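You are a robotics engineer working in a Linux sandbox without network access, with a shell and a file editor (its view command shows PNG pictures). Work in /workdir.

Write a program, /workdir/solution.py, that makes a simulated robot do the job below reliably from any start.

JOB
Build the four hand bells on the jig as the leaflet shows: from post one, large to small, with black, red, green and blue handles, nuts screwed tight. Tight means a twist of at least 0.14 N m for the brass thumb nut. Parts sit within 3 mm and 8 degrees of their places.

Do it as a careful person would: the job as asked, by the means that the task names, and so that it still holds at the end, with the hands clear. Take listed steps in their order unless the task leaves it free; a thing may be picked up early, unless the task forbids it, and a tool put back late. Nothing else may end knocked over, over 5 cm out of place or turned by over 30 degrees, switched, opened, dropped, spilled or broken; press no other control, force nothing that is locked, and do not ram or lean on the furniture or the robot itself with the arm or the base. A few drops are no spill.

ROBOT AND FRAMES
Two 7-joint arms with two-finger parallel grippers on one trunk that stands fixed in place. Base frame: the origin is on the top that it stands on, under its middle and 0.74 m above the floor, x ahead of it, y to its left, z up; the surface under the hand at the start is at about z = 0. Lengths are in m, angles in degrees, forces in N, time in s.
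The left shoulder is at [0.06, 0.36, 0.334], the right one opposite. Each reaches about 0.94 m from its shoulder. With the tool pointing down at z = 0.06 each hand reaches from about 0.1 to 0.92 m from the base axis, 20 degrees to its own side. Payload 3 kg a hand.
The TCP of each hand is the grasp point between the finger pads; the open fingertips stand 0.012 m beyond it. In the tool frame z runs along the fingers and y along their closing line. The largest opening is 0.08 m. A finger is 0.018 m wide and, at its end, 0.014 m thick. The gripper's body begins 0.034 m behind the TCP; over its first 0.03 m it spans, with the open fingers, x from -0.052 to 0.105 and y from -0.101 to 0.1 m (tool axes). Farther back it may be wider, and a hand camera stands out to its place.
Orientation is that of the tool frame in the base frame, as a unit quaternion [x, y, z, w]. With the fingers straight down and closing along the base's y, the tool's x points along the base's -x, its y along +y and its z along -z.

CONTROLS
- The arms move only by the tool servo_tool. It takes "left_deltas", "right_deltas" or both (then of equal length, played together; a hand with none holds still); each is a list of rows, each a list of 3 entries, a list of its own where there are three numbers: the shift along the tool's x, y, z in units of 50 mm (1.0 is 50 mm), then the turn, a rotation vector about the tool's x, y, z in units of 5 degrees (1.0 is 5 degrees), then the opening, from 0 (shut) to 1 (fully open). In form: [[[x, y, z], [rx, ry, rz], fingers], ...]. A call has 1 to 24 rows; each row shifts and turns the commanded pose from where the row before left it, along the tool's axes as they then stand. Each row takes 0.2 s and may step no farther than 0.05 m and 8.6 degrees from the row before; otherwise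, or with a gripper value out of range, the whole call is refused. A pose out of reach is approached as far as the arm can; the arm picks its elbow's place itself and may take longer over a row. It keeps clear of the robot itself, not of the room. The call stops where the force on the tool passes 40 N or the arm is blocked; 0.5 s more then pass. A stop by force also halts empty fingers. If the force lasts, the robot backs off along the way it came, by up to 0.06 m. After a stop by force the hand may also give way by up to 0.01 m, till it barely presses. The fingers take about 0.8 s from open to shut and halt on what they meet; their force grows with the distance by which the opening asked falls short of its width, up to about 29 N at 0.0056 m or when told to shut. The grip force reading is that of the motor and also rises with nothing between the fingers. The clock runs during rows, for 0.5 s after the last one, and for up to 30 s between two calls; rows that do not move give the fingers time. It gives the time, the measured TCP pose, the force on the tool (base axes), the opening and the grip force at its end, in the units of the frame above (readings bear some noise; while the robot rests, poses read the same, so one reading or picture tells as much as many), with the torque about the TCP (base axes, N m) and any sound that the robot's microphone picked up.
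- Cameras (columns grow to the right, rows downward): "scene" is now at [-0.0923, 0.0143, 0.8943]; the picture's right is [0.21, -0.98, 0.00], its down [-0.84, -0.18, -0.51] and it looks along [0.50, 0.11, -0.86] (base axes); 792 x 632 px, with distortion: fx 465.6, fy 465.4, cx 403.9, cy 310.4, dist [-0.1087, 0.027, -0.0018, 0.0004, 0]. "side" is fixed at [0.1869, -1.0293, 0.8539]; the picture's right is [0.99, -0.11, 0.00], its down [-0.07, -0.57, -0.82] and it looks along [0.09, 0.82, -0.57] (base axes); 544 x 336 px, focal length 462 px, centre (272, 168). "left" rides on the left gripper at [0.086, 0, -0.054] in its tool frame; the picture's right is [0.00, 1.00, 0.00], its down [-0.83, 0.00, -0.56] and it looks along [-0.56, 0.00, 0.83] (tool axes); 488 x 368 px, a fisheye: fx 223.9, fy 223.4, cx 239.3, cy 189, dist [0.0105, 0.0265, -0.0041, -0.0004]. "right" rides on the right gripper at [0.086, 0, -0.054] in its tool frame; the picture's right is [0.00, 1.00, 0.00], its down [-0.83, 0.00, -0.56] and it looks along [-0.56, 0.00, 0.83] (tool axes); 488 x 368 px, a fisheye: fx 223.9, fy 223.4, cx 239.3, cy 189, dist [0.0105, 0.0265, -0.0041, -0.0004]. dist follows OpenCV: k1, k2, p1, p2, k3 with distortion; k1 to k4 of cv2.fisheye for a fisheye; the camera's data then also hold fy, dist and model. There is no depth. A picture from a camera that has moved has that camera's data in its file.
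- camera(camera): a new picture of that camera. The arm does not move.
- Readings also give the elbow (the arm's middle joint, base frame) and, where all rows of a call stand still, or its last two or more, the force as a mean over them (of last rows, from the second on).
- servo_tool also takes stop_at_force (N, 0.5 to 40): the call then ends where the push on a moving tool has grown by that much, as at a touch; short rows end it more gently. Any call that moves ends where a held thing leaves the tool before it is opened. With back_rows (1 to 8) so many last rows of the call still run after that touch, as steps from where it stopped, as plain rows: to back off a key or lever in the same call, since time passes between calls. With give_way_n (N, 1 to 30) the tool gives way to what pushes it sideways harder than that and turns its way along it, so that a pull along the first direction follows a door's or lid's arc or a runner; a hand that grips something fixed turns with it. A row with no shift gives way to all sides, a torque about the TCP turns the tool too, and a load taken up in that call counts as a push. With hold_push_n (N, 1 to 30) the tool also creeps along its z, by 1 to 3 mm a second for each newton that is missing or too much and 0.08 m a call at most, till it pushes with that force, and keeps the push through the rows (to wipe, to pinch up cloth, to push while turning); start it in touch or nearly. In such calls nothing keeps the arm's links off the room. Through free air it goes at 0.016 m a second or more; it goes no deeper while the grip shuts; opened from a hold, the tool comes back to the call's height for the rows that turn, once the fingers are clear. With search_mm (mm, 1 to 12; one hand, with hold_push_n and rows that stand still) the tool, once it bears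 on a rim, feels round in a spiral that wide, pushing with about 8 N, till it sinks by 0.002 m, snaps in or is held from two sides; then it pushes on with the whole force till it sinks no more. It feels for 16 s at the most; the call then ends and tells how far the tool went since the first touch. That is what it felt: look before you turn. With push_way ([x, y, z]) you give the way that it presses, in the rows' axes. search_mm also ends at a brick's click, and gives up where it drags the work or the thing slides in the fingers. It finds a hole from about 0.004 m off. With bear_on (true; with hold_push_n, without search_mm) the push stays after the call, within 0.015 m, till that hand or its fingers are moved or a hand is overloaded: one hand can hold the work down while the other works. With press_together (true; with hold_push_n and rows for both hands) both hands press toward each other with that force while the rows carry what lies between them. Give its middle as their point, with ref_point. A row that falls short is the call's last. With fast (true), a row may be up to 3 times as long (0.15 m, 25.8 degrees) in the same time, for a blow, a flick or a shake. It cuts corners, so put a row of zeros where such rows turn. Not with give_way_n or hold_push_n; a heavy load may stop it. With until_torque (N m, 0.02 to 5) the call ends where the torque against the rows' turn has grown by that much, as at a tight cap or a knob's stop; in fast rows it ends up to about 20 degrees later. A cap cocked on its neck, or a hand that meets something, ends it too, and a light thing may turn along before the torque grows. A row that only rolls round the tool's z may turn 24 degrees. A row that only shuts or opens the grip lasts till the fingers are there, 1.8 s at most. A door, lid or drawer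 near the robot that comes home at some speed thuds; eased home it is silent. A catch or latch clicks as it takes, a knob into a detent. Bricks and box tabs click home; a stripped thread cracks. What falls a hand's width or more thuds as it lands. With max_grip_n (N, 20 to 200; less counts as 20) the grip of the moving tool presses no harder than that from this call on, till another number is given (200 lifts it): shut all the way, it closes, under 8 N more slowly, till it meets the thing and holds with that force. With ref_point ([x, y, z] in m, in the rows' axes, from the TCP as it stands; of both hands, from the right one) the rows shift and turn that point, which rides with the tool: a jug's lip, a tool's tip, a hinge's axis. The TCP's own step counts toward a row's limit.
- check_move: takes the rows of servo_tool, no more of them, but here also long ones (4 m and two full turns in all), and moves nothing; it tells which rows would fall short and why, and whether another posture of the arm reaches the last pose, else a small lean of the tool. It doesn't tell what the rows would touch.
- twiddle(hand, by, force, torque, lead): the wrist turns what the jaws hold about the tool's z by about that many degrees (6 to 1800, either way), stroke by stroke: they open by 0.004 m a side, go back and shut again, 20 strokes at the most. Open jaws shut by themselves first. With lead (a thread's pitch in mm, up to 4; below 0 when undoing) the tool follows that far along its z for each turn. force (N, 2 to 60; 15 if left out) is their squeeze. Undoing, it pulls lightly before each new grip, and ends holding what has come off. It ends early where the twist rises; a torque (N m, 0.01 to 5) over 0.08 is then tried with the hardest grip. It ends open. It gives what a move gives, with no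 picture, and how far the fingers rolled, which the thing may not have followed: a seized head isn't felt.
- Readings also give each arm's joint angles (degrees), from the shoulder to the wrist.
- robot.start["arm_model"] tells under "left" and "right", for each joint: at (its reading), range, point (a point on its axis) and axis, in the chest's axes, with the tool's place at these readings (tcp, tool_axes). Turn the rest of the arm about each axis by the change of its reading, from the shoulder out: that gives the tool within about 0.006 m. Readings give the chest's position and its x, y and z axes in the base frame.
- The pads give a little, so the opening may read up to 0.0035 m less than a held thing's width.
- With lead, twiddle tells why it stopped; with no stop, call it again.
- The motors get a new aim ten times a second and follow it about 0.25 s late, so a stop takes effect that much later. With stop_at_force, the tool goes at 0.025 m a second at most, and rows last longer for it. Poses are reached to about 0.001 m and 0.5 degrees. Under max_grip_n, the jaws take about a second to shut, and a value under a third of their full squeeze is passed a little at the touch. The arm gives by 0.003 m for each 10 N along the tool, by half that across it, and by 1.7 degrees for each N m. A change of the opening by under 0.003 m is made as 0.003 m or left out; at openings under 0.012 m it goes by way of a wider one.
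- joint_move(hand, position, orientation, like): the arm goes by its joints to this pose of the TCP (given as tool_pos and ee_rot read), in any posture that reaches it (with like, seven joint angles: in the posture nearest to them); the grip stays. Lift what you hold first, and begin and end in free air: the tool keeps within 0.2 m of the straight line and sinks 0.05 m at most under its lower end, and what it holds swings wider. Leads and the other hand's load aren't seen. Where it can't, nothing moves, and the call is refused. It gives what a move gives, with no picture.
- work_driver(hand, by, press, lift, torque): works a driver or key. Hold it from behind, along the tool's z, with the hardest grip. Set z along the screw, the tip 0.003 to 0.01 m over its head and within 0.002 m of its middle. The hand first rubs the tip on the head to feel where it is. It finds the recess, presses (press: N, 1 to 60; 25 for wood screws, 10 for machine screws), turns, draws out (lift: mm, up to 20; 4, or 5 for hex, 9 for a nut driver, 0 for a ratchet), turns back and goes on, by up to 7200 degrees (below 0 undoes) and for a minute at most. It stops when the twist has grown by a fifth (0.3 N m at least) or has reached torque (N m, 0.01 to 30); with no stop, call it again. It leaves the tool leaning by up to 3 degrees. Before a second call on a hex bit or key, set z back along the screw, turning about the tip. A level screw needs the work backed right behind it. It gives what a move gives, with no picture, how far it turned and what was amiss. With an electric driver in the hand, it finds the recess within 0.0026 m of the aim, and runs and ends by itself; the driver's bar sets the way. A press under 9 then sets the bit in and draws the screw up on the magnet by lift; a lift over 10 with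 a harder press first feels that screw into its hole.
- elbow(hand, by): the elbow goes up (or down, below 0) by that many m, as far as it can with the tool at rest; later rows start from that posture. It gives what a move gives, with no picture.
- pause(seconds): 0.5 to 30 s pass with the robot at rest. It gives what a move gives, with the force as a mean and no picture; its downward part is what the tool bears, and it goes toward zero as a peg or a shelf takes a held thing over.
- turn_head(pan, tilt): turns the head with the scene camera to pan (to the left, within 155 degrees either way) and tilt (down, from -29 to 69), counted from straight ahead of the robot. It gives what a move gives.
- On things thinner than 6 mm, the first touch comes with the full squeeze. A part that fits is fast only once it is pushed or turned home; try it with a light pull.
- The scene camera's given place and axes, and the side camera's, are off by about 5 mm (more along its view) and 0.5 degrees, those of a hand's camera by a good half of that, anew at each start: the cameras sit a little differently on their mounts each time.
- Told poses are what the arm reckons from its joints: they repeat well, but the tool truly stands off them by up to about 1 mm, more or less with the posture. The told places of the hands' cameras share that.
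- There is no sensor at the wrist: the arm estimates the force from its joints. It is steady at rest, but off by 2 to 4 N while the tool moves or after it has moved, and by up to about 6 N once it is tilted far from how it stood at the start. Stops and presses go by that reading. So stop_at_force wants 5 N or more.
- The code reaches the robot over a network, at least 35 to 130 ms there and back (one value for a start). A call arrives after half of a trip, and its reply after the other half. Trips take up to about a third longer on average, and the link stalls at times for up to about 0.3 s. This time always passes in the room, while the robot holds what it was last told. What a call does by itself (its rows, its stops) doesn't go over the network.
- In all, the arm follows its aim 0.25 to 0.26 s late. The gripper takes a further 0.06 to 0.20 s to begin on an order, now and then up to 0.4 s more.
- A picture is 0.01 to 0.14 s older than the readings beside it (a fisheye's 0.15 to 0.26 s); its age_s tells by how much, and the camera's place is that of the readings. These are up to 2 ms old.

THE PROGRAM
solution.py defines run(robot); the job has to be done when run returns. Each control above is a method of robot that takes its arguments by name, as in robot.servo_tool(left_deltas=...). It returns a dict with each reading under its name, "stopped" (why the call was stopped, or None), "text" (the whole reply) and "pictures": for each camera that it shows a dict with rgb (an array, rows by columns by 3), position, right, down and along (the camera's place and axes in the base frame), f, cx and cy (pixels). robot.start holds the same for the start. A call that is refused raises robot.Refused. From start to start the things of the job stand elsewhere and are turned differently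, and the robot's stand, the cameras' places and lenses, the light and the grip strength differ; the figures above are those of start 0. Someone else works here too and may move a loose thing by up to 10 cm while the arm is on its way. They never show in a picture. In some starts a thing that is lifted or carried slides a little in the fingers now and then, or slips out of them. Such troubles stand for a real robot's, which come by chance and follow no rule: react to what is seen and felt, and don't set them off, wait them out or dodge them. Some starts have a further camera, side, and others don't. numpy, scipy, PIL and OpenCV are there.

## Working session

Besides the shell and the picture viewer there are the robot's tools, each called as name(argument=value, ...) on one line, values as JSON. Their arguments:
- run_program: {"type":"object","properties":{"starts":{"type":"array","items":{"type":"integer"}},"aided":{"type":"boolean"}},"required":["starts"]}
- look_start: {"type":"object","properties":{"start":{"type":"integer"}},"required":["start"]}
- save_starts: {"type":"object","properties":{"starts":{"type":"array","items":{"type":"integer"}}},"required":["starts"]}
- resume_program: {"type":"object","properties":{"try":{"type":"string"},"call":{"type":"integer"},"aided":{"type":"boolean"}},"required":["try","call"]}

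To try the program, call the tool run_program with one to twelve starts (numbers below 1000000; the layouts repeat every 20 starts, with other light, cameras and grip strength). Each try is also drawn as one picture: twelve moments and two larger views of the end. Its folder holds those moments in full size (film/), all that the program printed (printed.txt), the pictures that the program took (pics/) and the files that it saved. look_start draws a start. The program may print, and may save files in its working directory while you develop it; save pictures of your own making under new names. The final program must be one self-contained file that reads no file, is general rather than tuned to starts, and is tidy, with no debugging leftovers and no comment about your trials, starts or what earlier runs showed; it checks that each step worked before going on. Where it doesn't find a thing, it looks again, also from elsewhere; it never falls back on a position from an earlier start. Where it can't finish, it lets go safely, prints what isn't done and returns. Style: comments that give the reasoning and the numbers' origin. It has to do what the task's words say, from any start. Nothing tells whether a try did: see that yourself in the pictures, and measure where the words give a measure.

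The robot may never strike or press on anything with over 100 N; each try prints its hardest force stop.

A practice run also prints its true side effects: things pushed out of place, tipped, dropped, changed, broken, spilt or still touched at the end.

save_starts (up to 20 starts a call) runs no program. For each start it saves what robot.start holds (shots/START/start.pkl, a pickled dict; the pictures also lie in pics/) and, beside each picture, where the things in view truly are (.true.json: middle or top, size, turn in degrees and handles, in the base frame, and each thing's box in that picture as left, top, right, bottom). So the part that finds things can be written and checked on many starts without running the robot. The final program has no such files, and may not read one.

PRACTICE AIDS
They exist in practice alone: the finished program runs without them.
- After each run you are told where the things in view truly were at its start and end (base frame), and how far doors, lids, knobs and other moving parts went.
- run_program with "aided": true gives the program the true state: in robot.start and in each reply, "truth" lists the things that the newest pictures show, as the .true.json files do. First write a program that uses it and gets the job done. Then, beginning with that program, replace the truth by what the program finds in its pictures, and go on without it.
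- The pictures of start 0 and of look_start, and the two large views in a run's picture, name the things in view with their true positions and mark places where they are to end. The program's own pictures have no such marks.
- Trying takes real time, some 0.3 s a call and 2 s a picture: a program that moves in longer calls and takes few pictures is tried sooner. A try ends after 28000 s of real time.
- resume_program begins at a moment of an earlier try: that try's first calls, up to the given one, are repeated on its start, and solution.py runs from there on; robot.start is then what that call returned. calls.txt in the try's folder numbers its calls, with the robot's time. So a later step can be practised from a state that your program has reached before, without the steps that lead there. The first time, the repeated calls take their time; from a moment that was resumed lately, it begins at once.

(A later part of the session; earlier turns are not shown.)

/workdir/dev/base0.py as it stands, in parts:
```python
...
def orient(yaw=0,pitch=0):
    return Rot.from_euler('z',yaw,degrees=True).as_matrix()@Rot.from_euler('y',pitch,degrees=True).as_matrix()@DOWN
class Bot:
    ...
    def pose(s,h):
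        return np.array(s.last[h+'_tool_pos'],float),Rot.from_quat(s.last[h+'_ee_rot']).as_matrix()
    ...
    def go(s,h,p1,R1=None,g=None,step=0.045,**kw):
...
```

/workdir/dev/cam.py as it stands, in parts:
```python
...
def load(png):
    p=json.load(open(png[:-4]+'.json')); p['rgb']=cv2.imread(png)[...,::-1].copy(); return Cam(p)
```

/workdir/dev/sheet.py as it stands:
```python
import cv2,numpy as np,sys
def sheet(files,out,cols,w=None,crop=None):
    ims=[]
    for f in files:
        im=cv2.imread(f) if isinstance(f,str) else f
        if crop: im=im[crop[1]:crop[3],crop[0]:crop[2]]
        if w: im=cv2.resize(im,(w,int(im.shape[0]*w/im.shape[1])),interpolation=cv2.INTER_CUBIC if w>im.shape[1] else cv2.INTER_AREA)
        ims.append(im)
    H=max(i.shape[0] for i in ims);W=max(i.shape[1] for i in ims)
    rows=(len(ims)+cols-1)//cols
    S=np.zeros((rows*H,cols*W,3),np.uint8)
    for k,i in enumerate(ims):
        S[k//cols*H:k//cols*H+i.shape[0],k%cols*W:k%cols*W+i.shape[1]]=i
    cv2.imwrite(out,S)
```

View /workdir/dev/a.png

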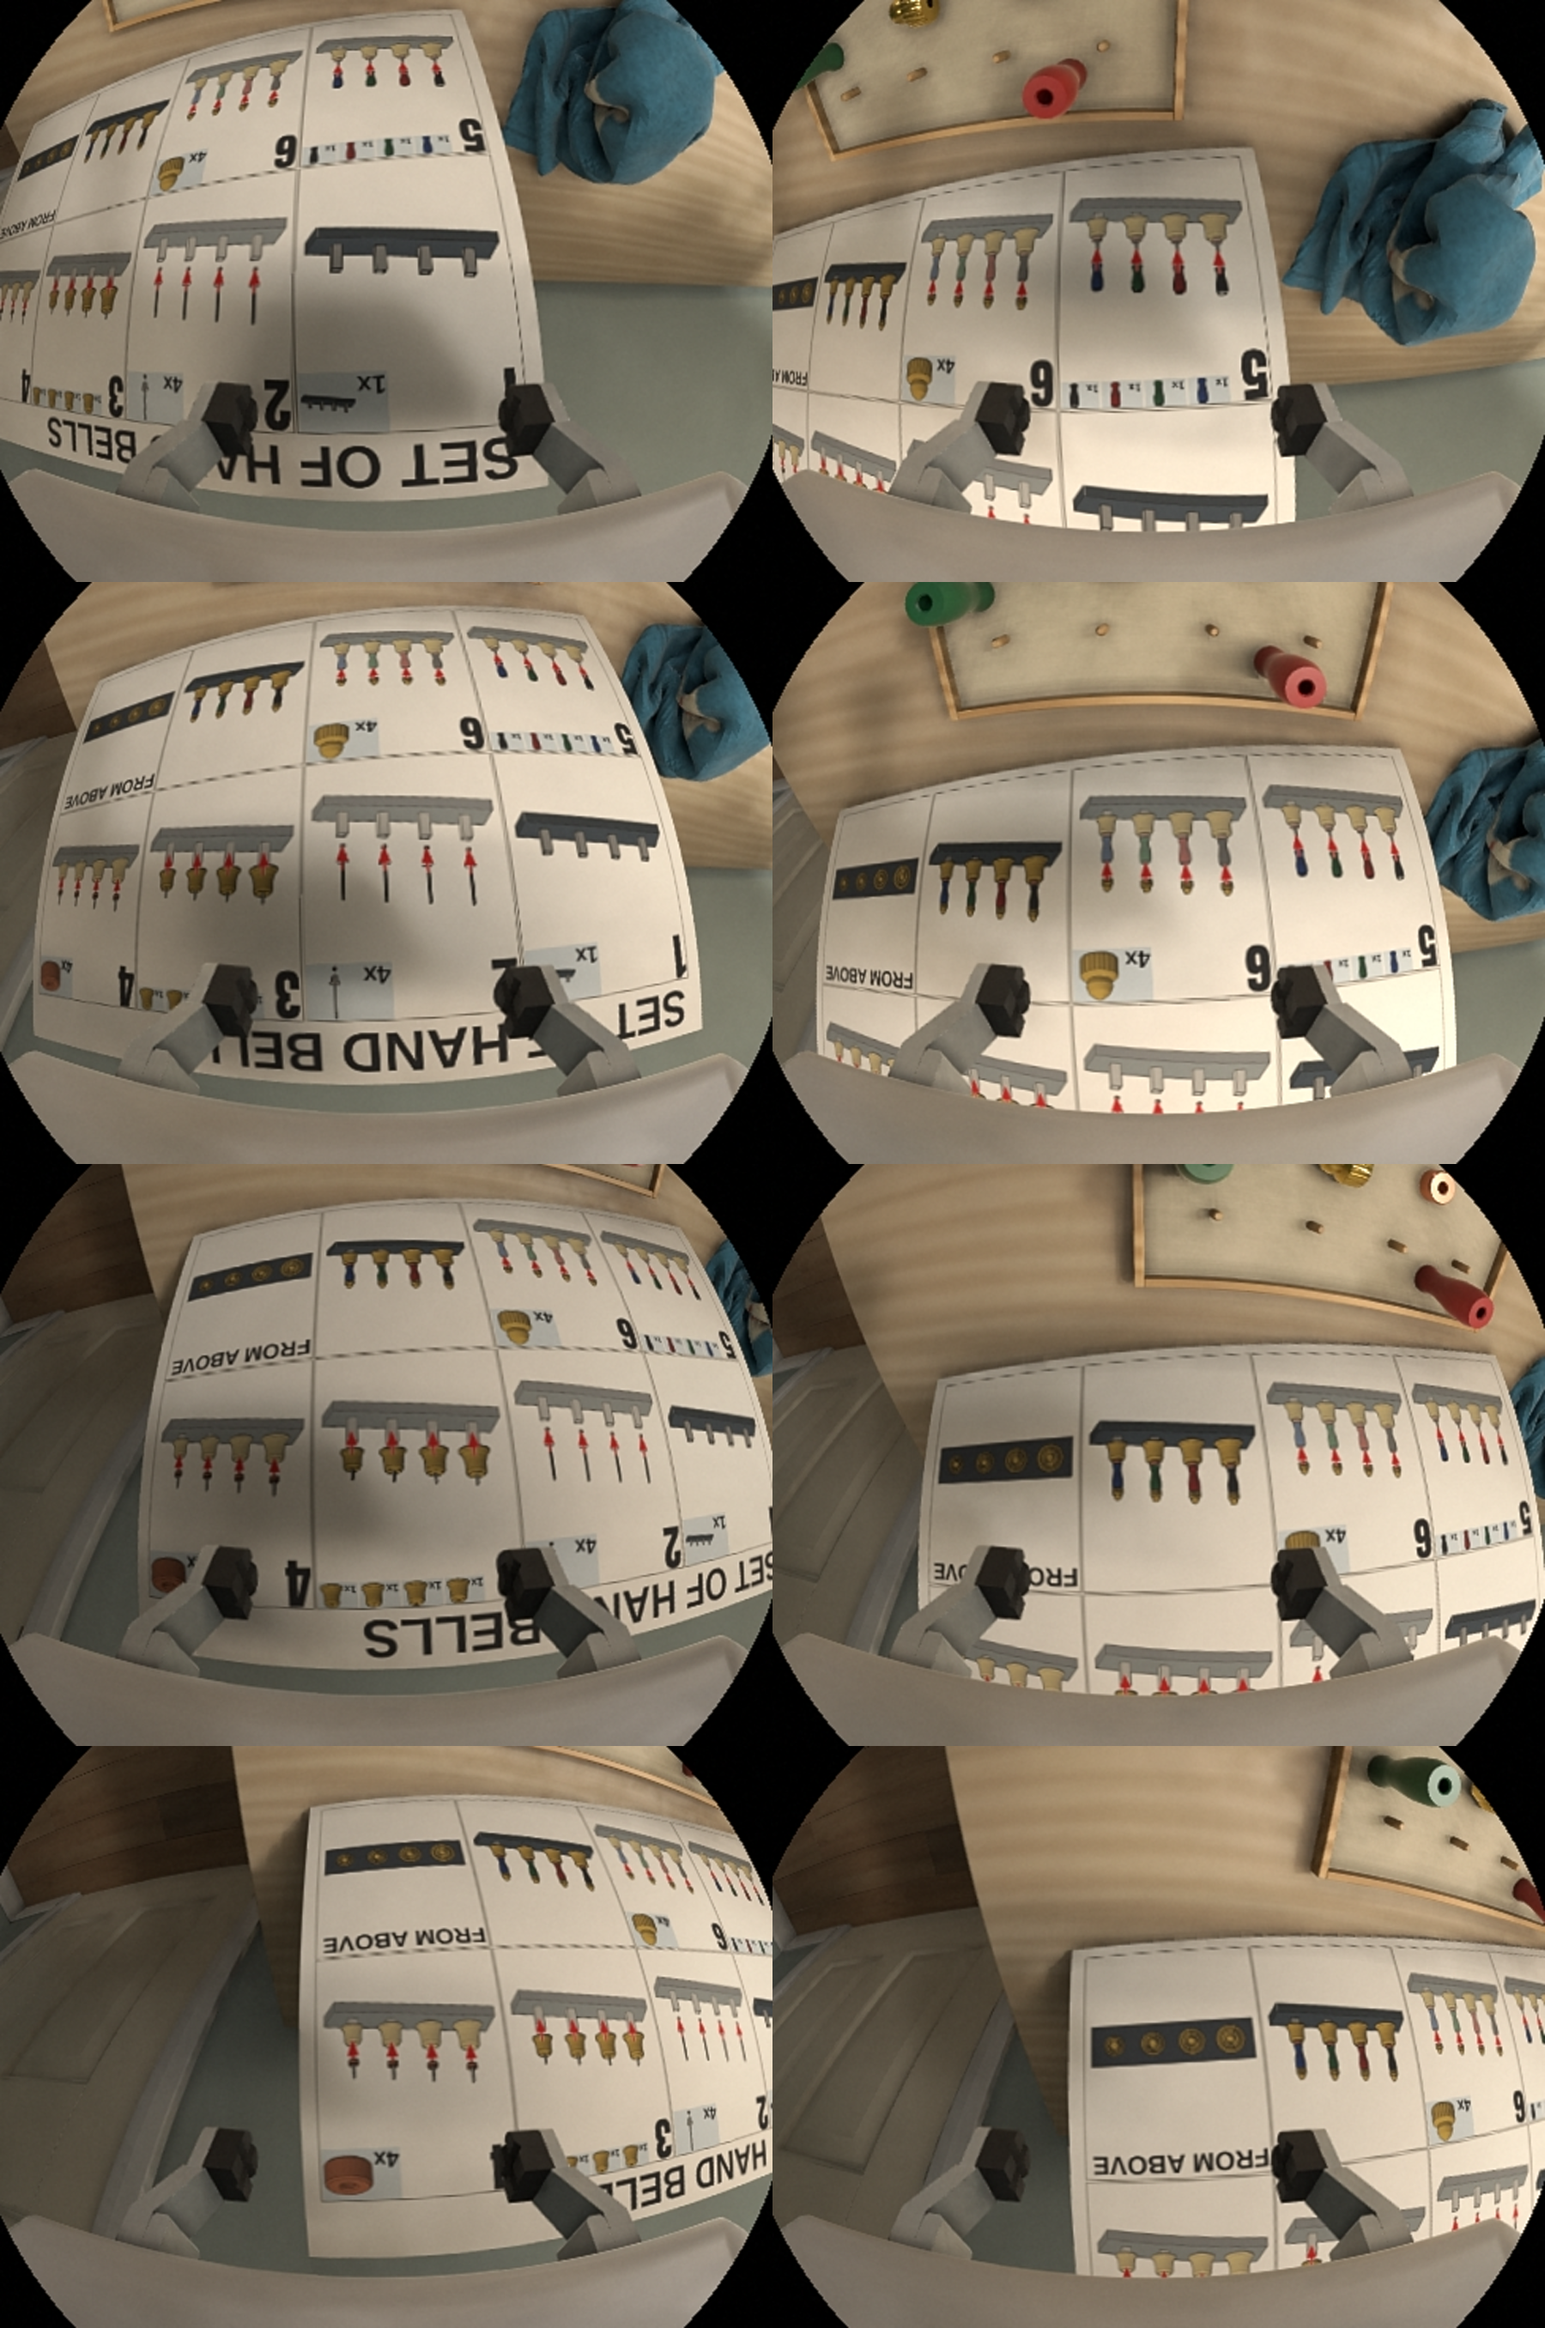

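```bash
cd /workdir/dev; python3 -c "
from sheet import *
import glob
d='../runs/002_start0/pics/'
sheet([d+x+'.png' for x in ('021_right','023_right','026_right','029_left')],'a.png',2,w=976)
sheet([d+x+'.png' for x in ('031_left','034_left','037_left','040_left','042_left','044_left')],'b.png',2,w=976)
"
```

```text
(no output)
```

View /workdir/dev/a.png

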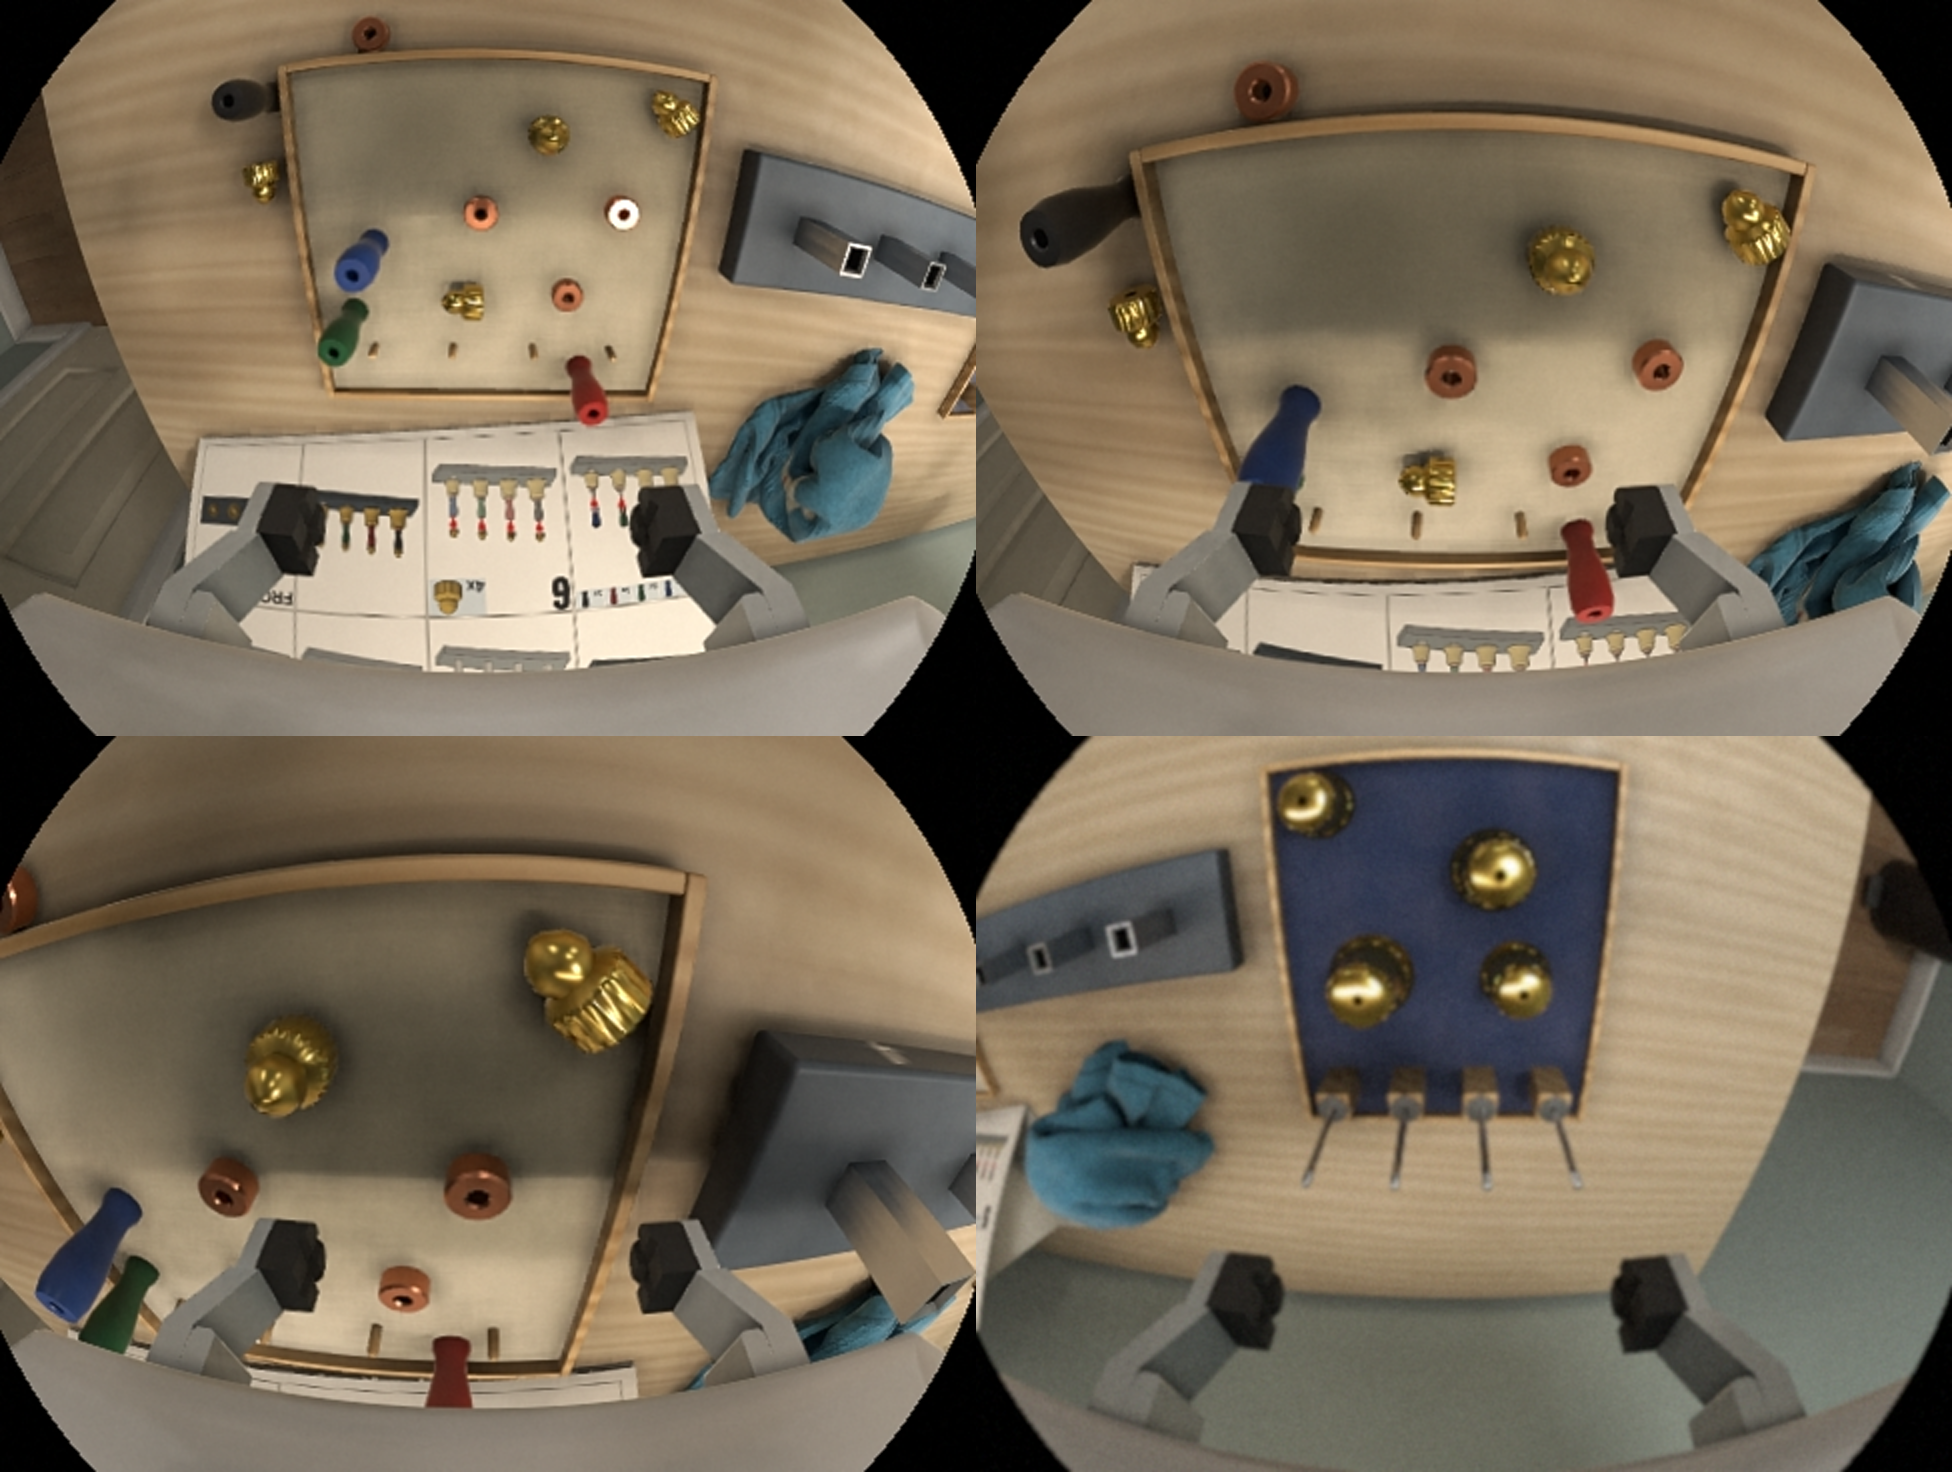

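View /workdir/dev/b.png

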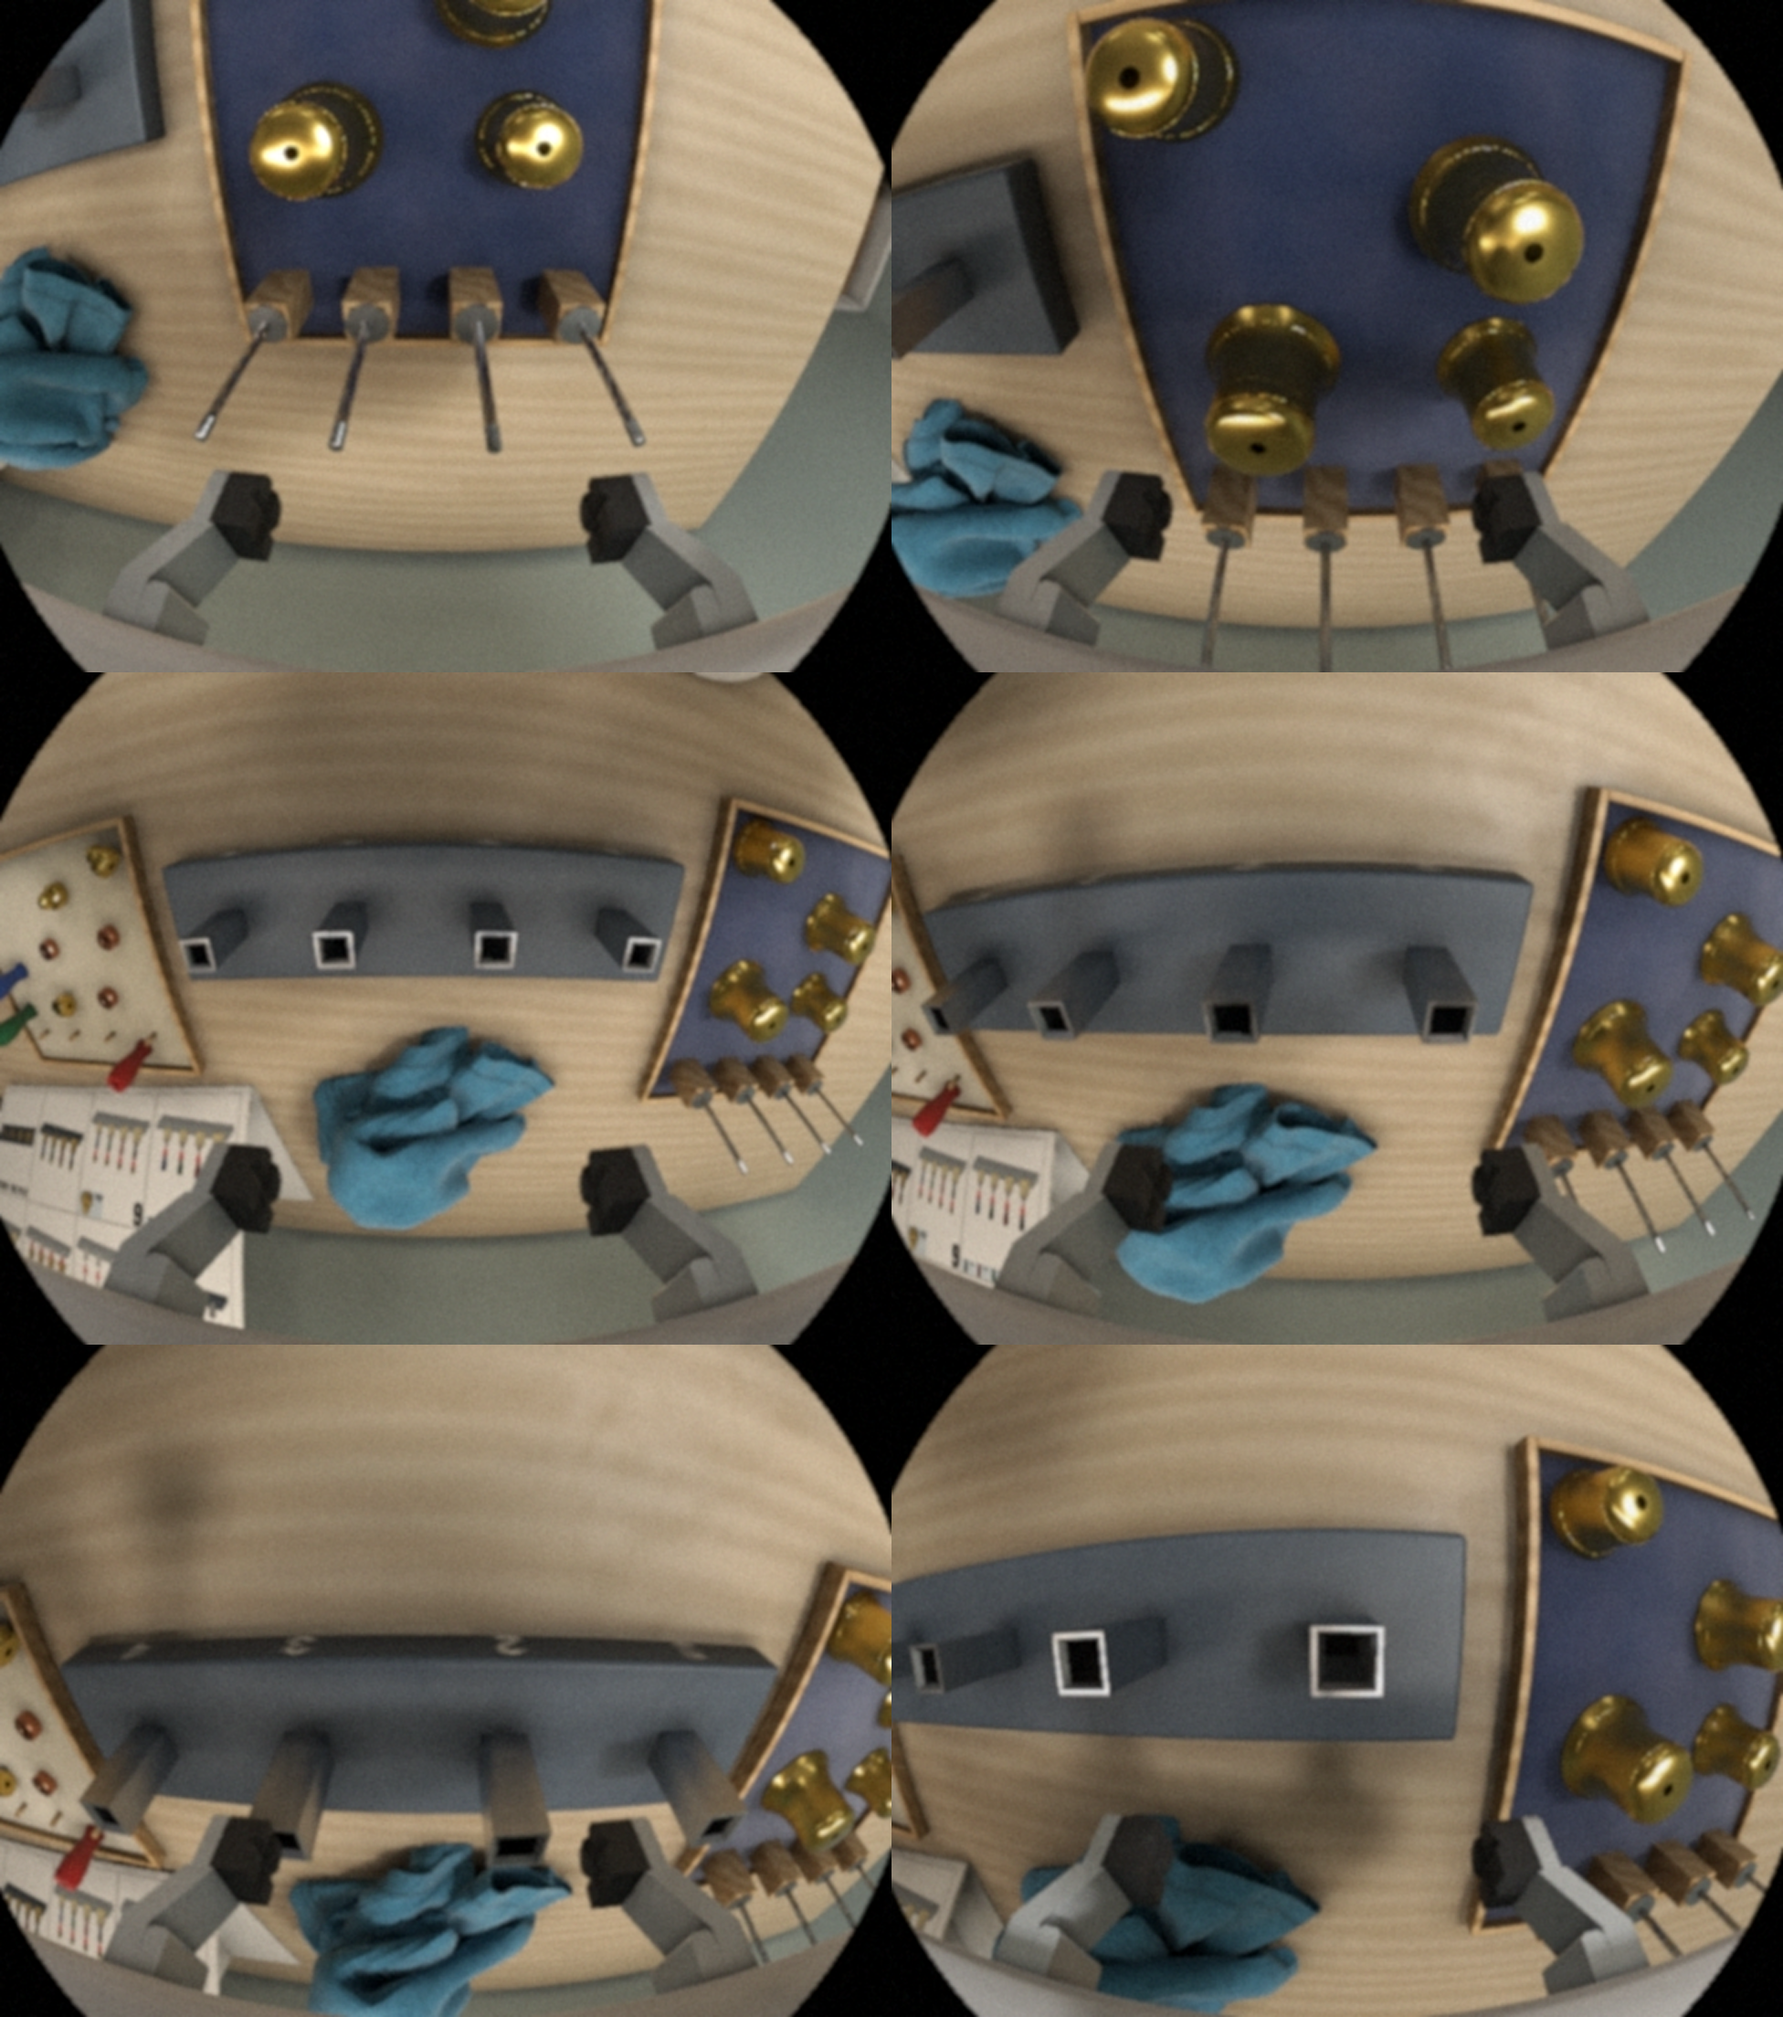

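```bash
cd /workdir/dev; cat > kin.py <<'E'
import numpy as np,pickle
from scipy.spatial.transform import Rotation as Rot
UP,FORE,KNEE,OFF,HAND=0.316,0.384,0.0825,0.088,0.207
def unit(v): return v/np.linalg.norm(v,axis=-1,keepdims=True)
def ang(a,b,n): return np.degrees(np.arctan2((np.cross(a,b)*n).sum(-1),(a*b).sum(-1)))
def poe(m,q):
    R=np.eye(3);t=np.zeros(3);pts=[];axs=[]
    for p,a,d in zip(np.array(m['point']),np.array(m['axis']),np.radians(np.array(q)-m['at'])):
        pts.append(R@p+t);axs.append(R@a)
        Q=Rot.from_rotvec(unit(a)*d).as_matrix()
        t=t+R@(p-Q@p);R=R@Q
    return R@np.array(m['tcp'])+t+[0,0,.334],R@np.array(m['tool_axes']).T,np.array(pts)+[0,0,.334],np.array(axs)
def ik(side,p,R,step=3):
    s=1 if side=='right' else -1
    S=np.array([0.06,-0.36*s,0.334])
    q7=np.tile(np.arange(-208,119,step,dtype=float),2); br=np.repeat([1,-1],len(q7)//2)
    a=np.radians(q7*s)[:,None]
    u=-np.cos(a)*R[:,0]+np.sin(a)*R[:,1]
    z=R[:,2]
    W=p-HAND*z-OFF*u
    a6=np.cross(u,z)
    d=np.linalg.norm(W-S,axis=1);e=(W-S)/d[:,None]
    L1,L2=np.hypot(UP,KNEE),np.hypot(FORE,KNEE);b1,b2=np.arctan2(KNEE,UP),np.arctan2(KNEE,FORE)
    with np.errstate(invalid='ignore'):
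        inner=np.arccos((L1*L1+L2*L2-d*d)/(2*L1*L2))
        q4=np.pi-inner+b1+b2
        beta=np.arcsin(L1*np.sin(inner)/d)+b2
        k=(e*a6).sum(1); m=unit(a6-k[:,None]*e); n=np.cross(e,m)
        c=-k/np.sqrt(1-k*k)/np.tan(beta)
        w=c[:,None]*m+(br*np.sqrt(1-c*c))[:,None]*n
    a5=np.cos(beta)[:,None]*e+np.sin(beta)[:,None]*w
    a4=np.cross(e,w)
    a3=np.cos(beta-q4)[:,None]*e+np.sin(beta-q4)[:,None]*w
    q5=ang(a4,a6,a5);q6=ang(a5,z,a6)
    out=[]
    for sg in(1,-1):
        q2=sg*np.degrees(np.arccos(a3[:,2]));q1=np.arctan2(sg*a3[:,1],sg*a3[:,0])
        a2=np.c_[-np.sin(q1),np.cos(q1),0*q1]
        out.append(np.c_[s*np.degrees(q1),q2,s*ang(a2,a4,a3),np.degrees(q4),s*q5,q6,q7])
    Q=np.vstack(out);return Q[np.isfinite(Q).all(1)]
LO=np.array([-164,-99,-164,6,-164,-33,-209]);HI=np.array([164,99,164,174,164,179,119])
def margin(Q): return np.minimum(Q-LO,HI-Q)
if __name__=='__main__':
    np.set_printoptions(precision=1,suppress=True,linewidth=150)
    d=pickle.load(open('../shots/0/start.pkl','rb'))
    for side in('left','right'):
        m=d['arm_model'][side];q=np.array(m['at'])
        p,R,pts,axs=poe(m,q)
        Q=ik(side,p,R,0.1);i=np.abs(Q-q).max(1).argmin();print(q,Q[i])
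        Q=ik(side,p,R,20)
        print(max(np.abs(poe(m,x)[0]-p).max() for x in Q),max(np.abs(poe(m,x)[1]-R).max() for x in Q))
E
python3 kin.py
```

```text
[-10.5   3.4 -17.5 124.9   1.3  51.9 -28.9] [ -9.7   3.4 -18.4 124.9   1.4  51.9 -28.9]
0.00023048231594136048 0.00019386865207290103
[  0.4 -26.9   3.6 147.    1.9  60.    2.6] [  0.4 -26.9   3.6 147.    1.9  60.    2.6]
0.00018780212264041252 0.00016682305531511628
```

```bash
cd /workdir/dev; python3 - <<'E'
from kin import *
from base0 import orient
np.set_printoptions(precision=0,suppress=True,linewidth=170)
d=pickle.load(open('../shots/0/start.pkl','rb'));m=d['arm_model']['left']
for r in (0.14,0.17,0.2,0.24,0.28,0.32):
  for z in (0.02,0.1,0.2):
    p=np.array([0.06+r,0.36,z])
    Q=ik('left',p,orient(0),2)
    M=margin(Q);M[:,6]=99
    W=M*np.array([1,1,1,1.5,1,1,1]);sc=W.min(1)
    o=np.argsort(-sc)
    i=o[0];print(r,z,'best',Q[i],round(sc[i]),'elbow',(poe(m,Q[i])[2][3]*100),'n ok',(sc>5).sum())
p=np.array([0.06+0.2,0.36,0.1]);Q=ik('left',p,orient(0),8);M=margin(Q);M[:,6]=99
for q,mm in zip(Q,M):
    if mm.min()>0: print(q,mm.min().round(),poe(m,q)[2][3]*100)
E
```

```text
0.14 0.02 best [  24.   16.   -8.  169.  156.    5. -140.] 7 elbow [21. 30. 62.] n ok 9
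0.14 0.1 best [-132.    9.  143.  172.  160.  -15. -150.] 3 elbow [11. 38. 66.] n ok 0
0.14 0.2 best [-163.   30.  169.  170.  171.  -40. -166.] -7 elbow [-2. 40. 65.] n ok 0
0.17 0.02 best [  19.   17.   -4.  165.  150.    2. -134.] 13 elbow [22. 31. 61.] n ok 37
0.17 0.1 best [-103.    8.  114.  168.  154.  -17. -144.] 9 elbow [13. 39. 65.] n ok 28
0.17 0.2 best [  23.  -24.  -17.  165.  169.  -39. -164.] -6 elbow [ 2. 40. 65.] n ok 0
0.2 0.02 best [  12.   18.    3.  161.  144.   -1. -130.] 19 elbow [23. 32. 61.] n ok 68
0.2 0.1 best [ 101.  -10.  -90.  163.  150.  -19. -140.] 14 elbow [15. 40. 65.] n ok 64
0.2 0.2 best [ 151.   19. -157.  159. -168.  -38. -196.] -5 elbow [ 5. 32. 66.] n ok 0
0.24 0.02 best [   1.   20.   13.  156.  135.   -6. -122.] 27 elbow [24. 34. 60.] n ok 124
0.24 0.1 best [ 126.  -11. -118.  155.  152.  -22. -146.] 11 elbow [18. 40. 64.] n ok 44
0.24 0.2 best [ 55. -97. -71. 175. -71.  99.  50.] -1 elbow [-6. 66. 32.] n ok 0
0.28 0.02 best [  -9.   25.   18.  147.  142.  -12. -134.] 21 elbow [26. 36. 59.] n ok 140
0.28 0.1 best [ 141.  -14. -134.  148.  154.  -24. -150.] 9 elbow [20. 40. 63.] n ok 44
0.28 0.2 best [ 61. -86. -71. 168. -71.  89.  50.] 8 elbow [-2. 67. 38.] n ok 28
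0.32 0.02 best [-119.  -26.  138.  158.   82.   17.  -60.] 25 elbow [20. 22. 59.] n ok 147
0.32 0.1 best [-72. -57.  93. 163.  82.  58. -52.] 17 elbow [ 6.  8. 50.] n ok 115
0.32 0.2 best [-113.   78.  106.  162.  -71.   84.   50.] 18 elbow [ 2. 67. 42.] n ok 93
[  75.    7.  -82.  162. -159.  -19. -208.] 5.0 [15. 34. 65.]
[ -75.    7.   82.  162.  159.  -19. -152.] 5.0 [15. 38. 65.]
[ -78.    9.   88.  163.  153.  -19. -144.] 11.0 [15. 39. 65.]
[ -80.   11.   92.  164.  146.  -20. -136.] 10.0 [15. 40. 64.]
[ -81.   13.   95.  165.  140.  -21. -128.] 9.0 [15. 41. 64.]
[ -82.   16.   97.  166.  133.  -22. -120.] 8.0 [15. 43. 64.]
[ -82.   20.   98.  168.  126.  -25. -112.] 6.0 [15. 44. 64.]
[ -82.   25.   99.  169.  119.  -28. -104.] 5.0 [16. 47. 63.]
[  82.   25.  -99.  169. -119.  -28.  104.] 5.0 [16. 25. 63.]
[  82.   20.  -98.  168. -126.  -25.  112.] 6.0 [15. 28. 64.]
[-105.   -7.   98.  162. -159.  -19. -208.] 5.0 [15. 34. 65.]
[ 105.   -7.  -98.  162.  159.  -19. -152.] 5.0 [15. 38. 65.]
[ 102.   -9.  -92.  163.  153.  -19. -144.] 11.0 [15. 39. 65.]
[ 100.  -11.  -88.  164.  146.  -20. -136.] 10.0 [15. 40. 64.]
[  99.  -13.  -85.  165.  140.  -21. -128.] 9.0 [15. 41. 64.]
[  98.  -16.  -83.  166.  133.  -22. -120.] 8.0 [15. 43. 64.]
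[  98.  -20.  -82.  168.  126.  -25. -112.] 6.0 [15. 44. 64.]
[  98.  -25.  -81.  169.  119.  -28. -104.] 5.0 [16. 47. 63.]
[ -98.  -25.   81.  169. -119.  -28.  104.] 5.0 [16. 25. 63.]
[ -98.  -20.   82.  168. -126.  -25.  112.] 6.0 [15. 28. 64.]
```

```bash
cd /workdir/dev; python3 - <<'E'
import cv2,numpy as np
from sheet import *
for s in range(20):
    o=[]
    for c in('left','right'):
        im=cv2.imread(f'../shots/{s}/pics/000_{c}.png').astype(np.float32);g=im.mean(2)
        roi=g[225:330,90:200]
        gx=cv2.Sobel(roi,cv2.CV_32F,1,0);gy=cv2.Sobel(roi,cv2.CV_32F,0,1)
        palm=im[345:362,200:280]
        o.append((round(float(np.percentile(np.hypot(gx,gy),99)/(np.percentile(roi,90)-roi.min())),2),round(float((palm.mean(2)-cv2.blur(palm.mean(2),(5,5))).std()),1),palm.mean((0,1)).round().tolist()))
    print(s,o)
sheet([f'../shots/{s}/pics/000_{c}.png' for s in range(10) for c in ('left','right')],'a.png',4,crop=(60,210,430,368))
E
```

```text
0 [(2.07, 1.4, [78.0, 89.0, 86.0]), (1.95, 1.0, [126.0, 137.0, 147.0])]
1 [(2.39, 1.6, [133.0, 149.0, 158.0]), (2.16, 5.6, [93.0, 105.0, 107.0])]
2 [(3.63, 5.4, [75.0, 88.0, 97.0]), (2.06, 1.0, [104.0, 106.0, 96.0])]
3 [(2.97, 4.7, [87.0, 101.0, 110.0]), (2.2, 2.3, [124.0, 130.0, 122.0])]
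4 [(2.64, 3.9, [112.0, 127.0, 132.0]), (2.24, 4.4, [93.0, 107.0, 111.0])]
5 [(3.15, 4.4, [82.0, 92.0, 93.0]), (1.87, 1.1, [120.0, 127.0, 126.0])]
6 [(2.98, 4.8, [89.0, 100.0, 98.0]), (2.44, 2.3, [125.0, 139.0, 153.0])]
7 [(2.88, 1.3, [119.0, 130.0, 136.0]), (1.91, 2.3, [98.0, 108.0, 113.0])]
8 [(3.41, 1.4, [114.0, 137.0, 155.0]), (1.95, 4.5, [104.0, 126.0, 139.0])]
9 [(2.16, 1.8, [90.0, 106.0, 106.0]), (2.23, 3.7, [93.0, 104.0, 108.0])]
10 [(3.36, 1.4, [144.0, 154.0, 157.0]), (2.11, 2.5, [147.0, 155.0, 159.0])]
11 [(2.49, 3.7, [88.0, 100.0, 107.0]), (2.54, 1.4, [112.0, 125.0, 130.0])]
12 [(3.48, 1.3, [121.0, 135.0, 137.0]), (2.53, 5.4, [99.0, 115.0, 120.0])]
13 [(2.9, 2.1, [140.0, 154.0, 156.0]), (1.85, 0.9, [135.0, 145.0, 151.0])]
14 [(2.13, 1.3, [125.0, 132.0, 138.0]), (1.9, 2.7, [103.0, 112.0, 116.0])]
15 [(2.25, 3.1, [106.0, 117.0, 125.0]), (2.24, 9.4, [99.0, 115.0, 124.0])]
16 [(2.14, 2.5, [88.0, 104.0, 106.0]), (1.84, 1.6, [80.0, 90.0, 91.0])]
17 [(2.16, 2.6, [98.0, 109.0, 107.0]), (2.05, 1.0, [98.0, 106.0, 113.0])]
18 [(2.34, 3.7, [118.0, 130.0, 124.0]), (2.67, 3.2, [101.0, 114.0, 113.0])]
19 [(2.15, 2.4, [151.0, 165.0, 170.0]), (2.46, 1.9, [116.0, 134.0, 150.0])]
```

View /workdir/dev/a.png

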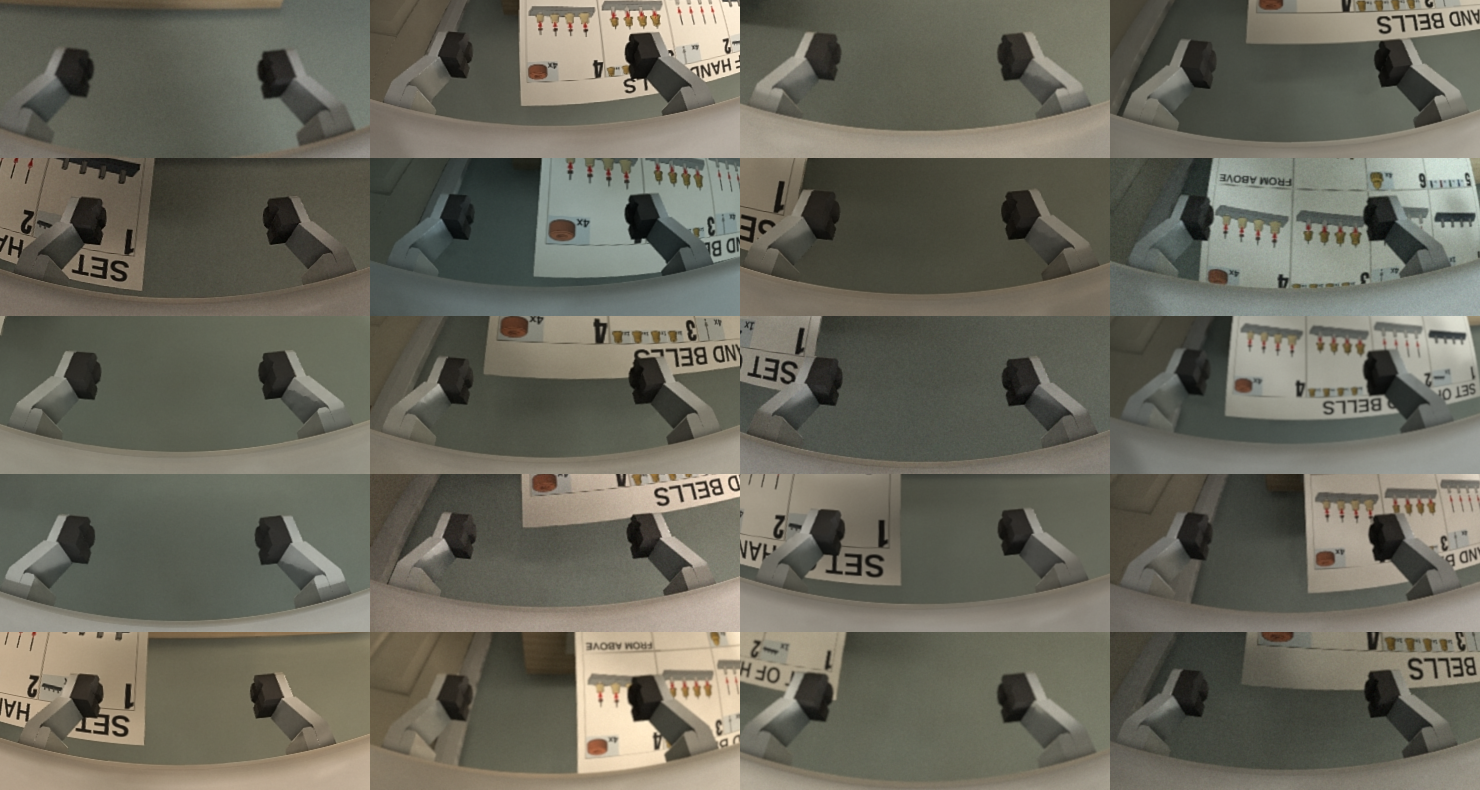

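```bash
cd /workdir/dev; cat > exp.sh <<'E'
#!/bin/bash
# usage: exp.sh < body  -> builds an experiment as solution.py
cd /workdir/dev
( cat base0.py; sed -n '1,/^if __name__/p' kin.py | sed '$d'; cat ) > ../solution.py
E
chmod +x exp.sh; ./exp.sh <<'E'
def jm(b,h,p,R,like=None):
    kw={} if like is None else dict(like=[float(x) for x in like])
    b.last=b.r.joint_move(hand=h,position=[float(x) for x in p],orientation=Rot.from_matrix(R).as_quat().tolist(),**kw)
    q,Q=b.pose(h)
    print('JM',h,np.round(p,3),'err',((q-p)*1e3).round(1),np.degrees(Rot.from_matrix(Q@R.T).as_rotvec()).round(2),'like',None if like is None else np.round(like),'got',b.last[h+'_joint angles'],b.last['t'],b.last['stopped'])
def best(h,p,R,cond=lambda Q:True):
    Q=ik(h,np.array(p),R,2);sc=margin(Q).min(1)-0.05*np.abs(Q[:,2])-1000*(1-(np.ones(len(Q))*cond(Q)));return Q[sc.argmax()]
def run(robot):
    b=Bot(robot);L='left';cam=lambda h='left':robot.camera(camera=h)
    print(robot.start['left_joint angles'])
    b.go('right',[0.45,-0.4,0.35],orient(0))
    p=np.array([0.43,0.42,0.25]);jm(b,L,p,orient(0),best(L,p,orient(0),lambda Q:abs(Q[:,4])<20))
    # jig from both sides and above
    b.go(L,[0.40,0.15,0.2],orient(0))
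    b.go(L,[0.36,0.07,0.10],orient(0,20));cam()
    b.go(L,[0.30,0.07,0.14],orient(0,-10));cam()
    b.go(L,[0.25,0.07,0.10],orient(0,-20));cam()
    b.go(L,[0.36,0.07,0.2],orient(0))
    b.go(L,[0.36,0.07,0.2],orient(-90))
    b.go(L,[0.36,0.07,0.13],orient(-150,-30));cam()
    b.go(L,[0.36,0.07,0.22],orient(-90))
    b.go(L,[0.43,0.1,0.22],orient(0))
    b.go(L,[0.50,0.42,0.2],orient(0),g=0.4)
    b.go(L,[0.50,0.42,0.14],orient(0));cam()
    b.go(L,[0.43,0.42,0.19],orient(-60,-40))
    b.go(L,[0.43,0.42,0.15],orient(-90,-40)) if False else None
    b.go(L,[0.43,0.42,0.19],orient(60,-40))
    b.go(L,[0.43,0.42,0.115],orient(60,-40));cam()
    b.go(L,[0.43,0.42,0.115],orient(60,-40),g=0);cam()
    b.go(L,[0.43,0.42,0.17],orient(60,-40));cam()
    b.go(L,[0.43,0.38,0.2],orient(60,-40));cam()
    b.go(L,[0.43,0.42,0.17],orient(60,-40))
    b.go(L,[0.43,0.42,0.117],orient(60,-40),stop_at_force=6)
    b.go(L,b.pose(L)[0],None,g=0.4)
    b.go(L,[0.43,0.42,0.25],orient(60,-40))
    b.go(L,[0.43,0.42,0.25],orient(0),g=1)
    # flipped posture
    p=np.array([0.27,0.44,0.24]);R=orient(180,-25)
    for yaw in(180,):
        q=best(L,p,R,lambda Q:(abs(Q[:,4])>90)&(abs(Q[:,2])<90));print(q)
        try: jm(b,L,p,R,q)
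        except robot.Refused as e: print('refused',e)
    cam();robot.camera(camera='scene')
    b.go(L,[0.25,0.44,0.11],orient(180));cam()
    b.go(L,[0.24,0.43,0.075],orient(180));cam();robot.camera(camera='side')
    b.go(L,[0.24,0.43,0.075],orient(120))
    b.go(L,[0.25,0.53,0.085],orient(120));cam()
    b.go(L,[0.35,0.45,0.085],orient(160));cam()
    b.go(L,[0.33,0.40,0.25],orient(160))
E
```

```text
(no output)
```

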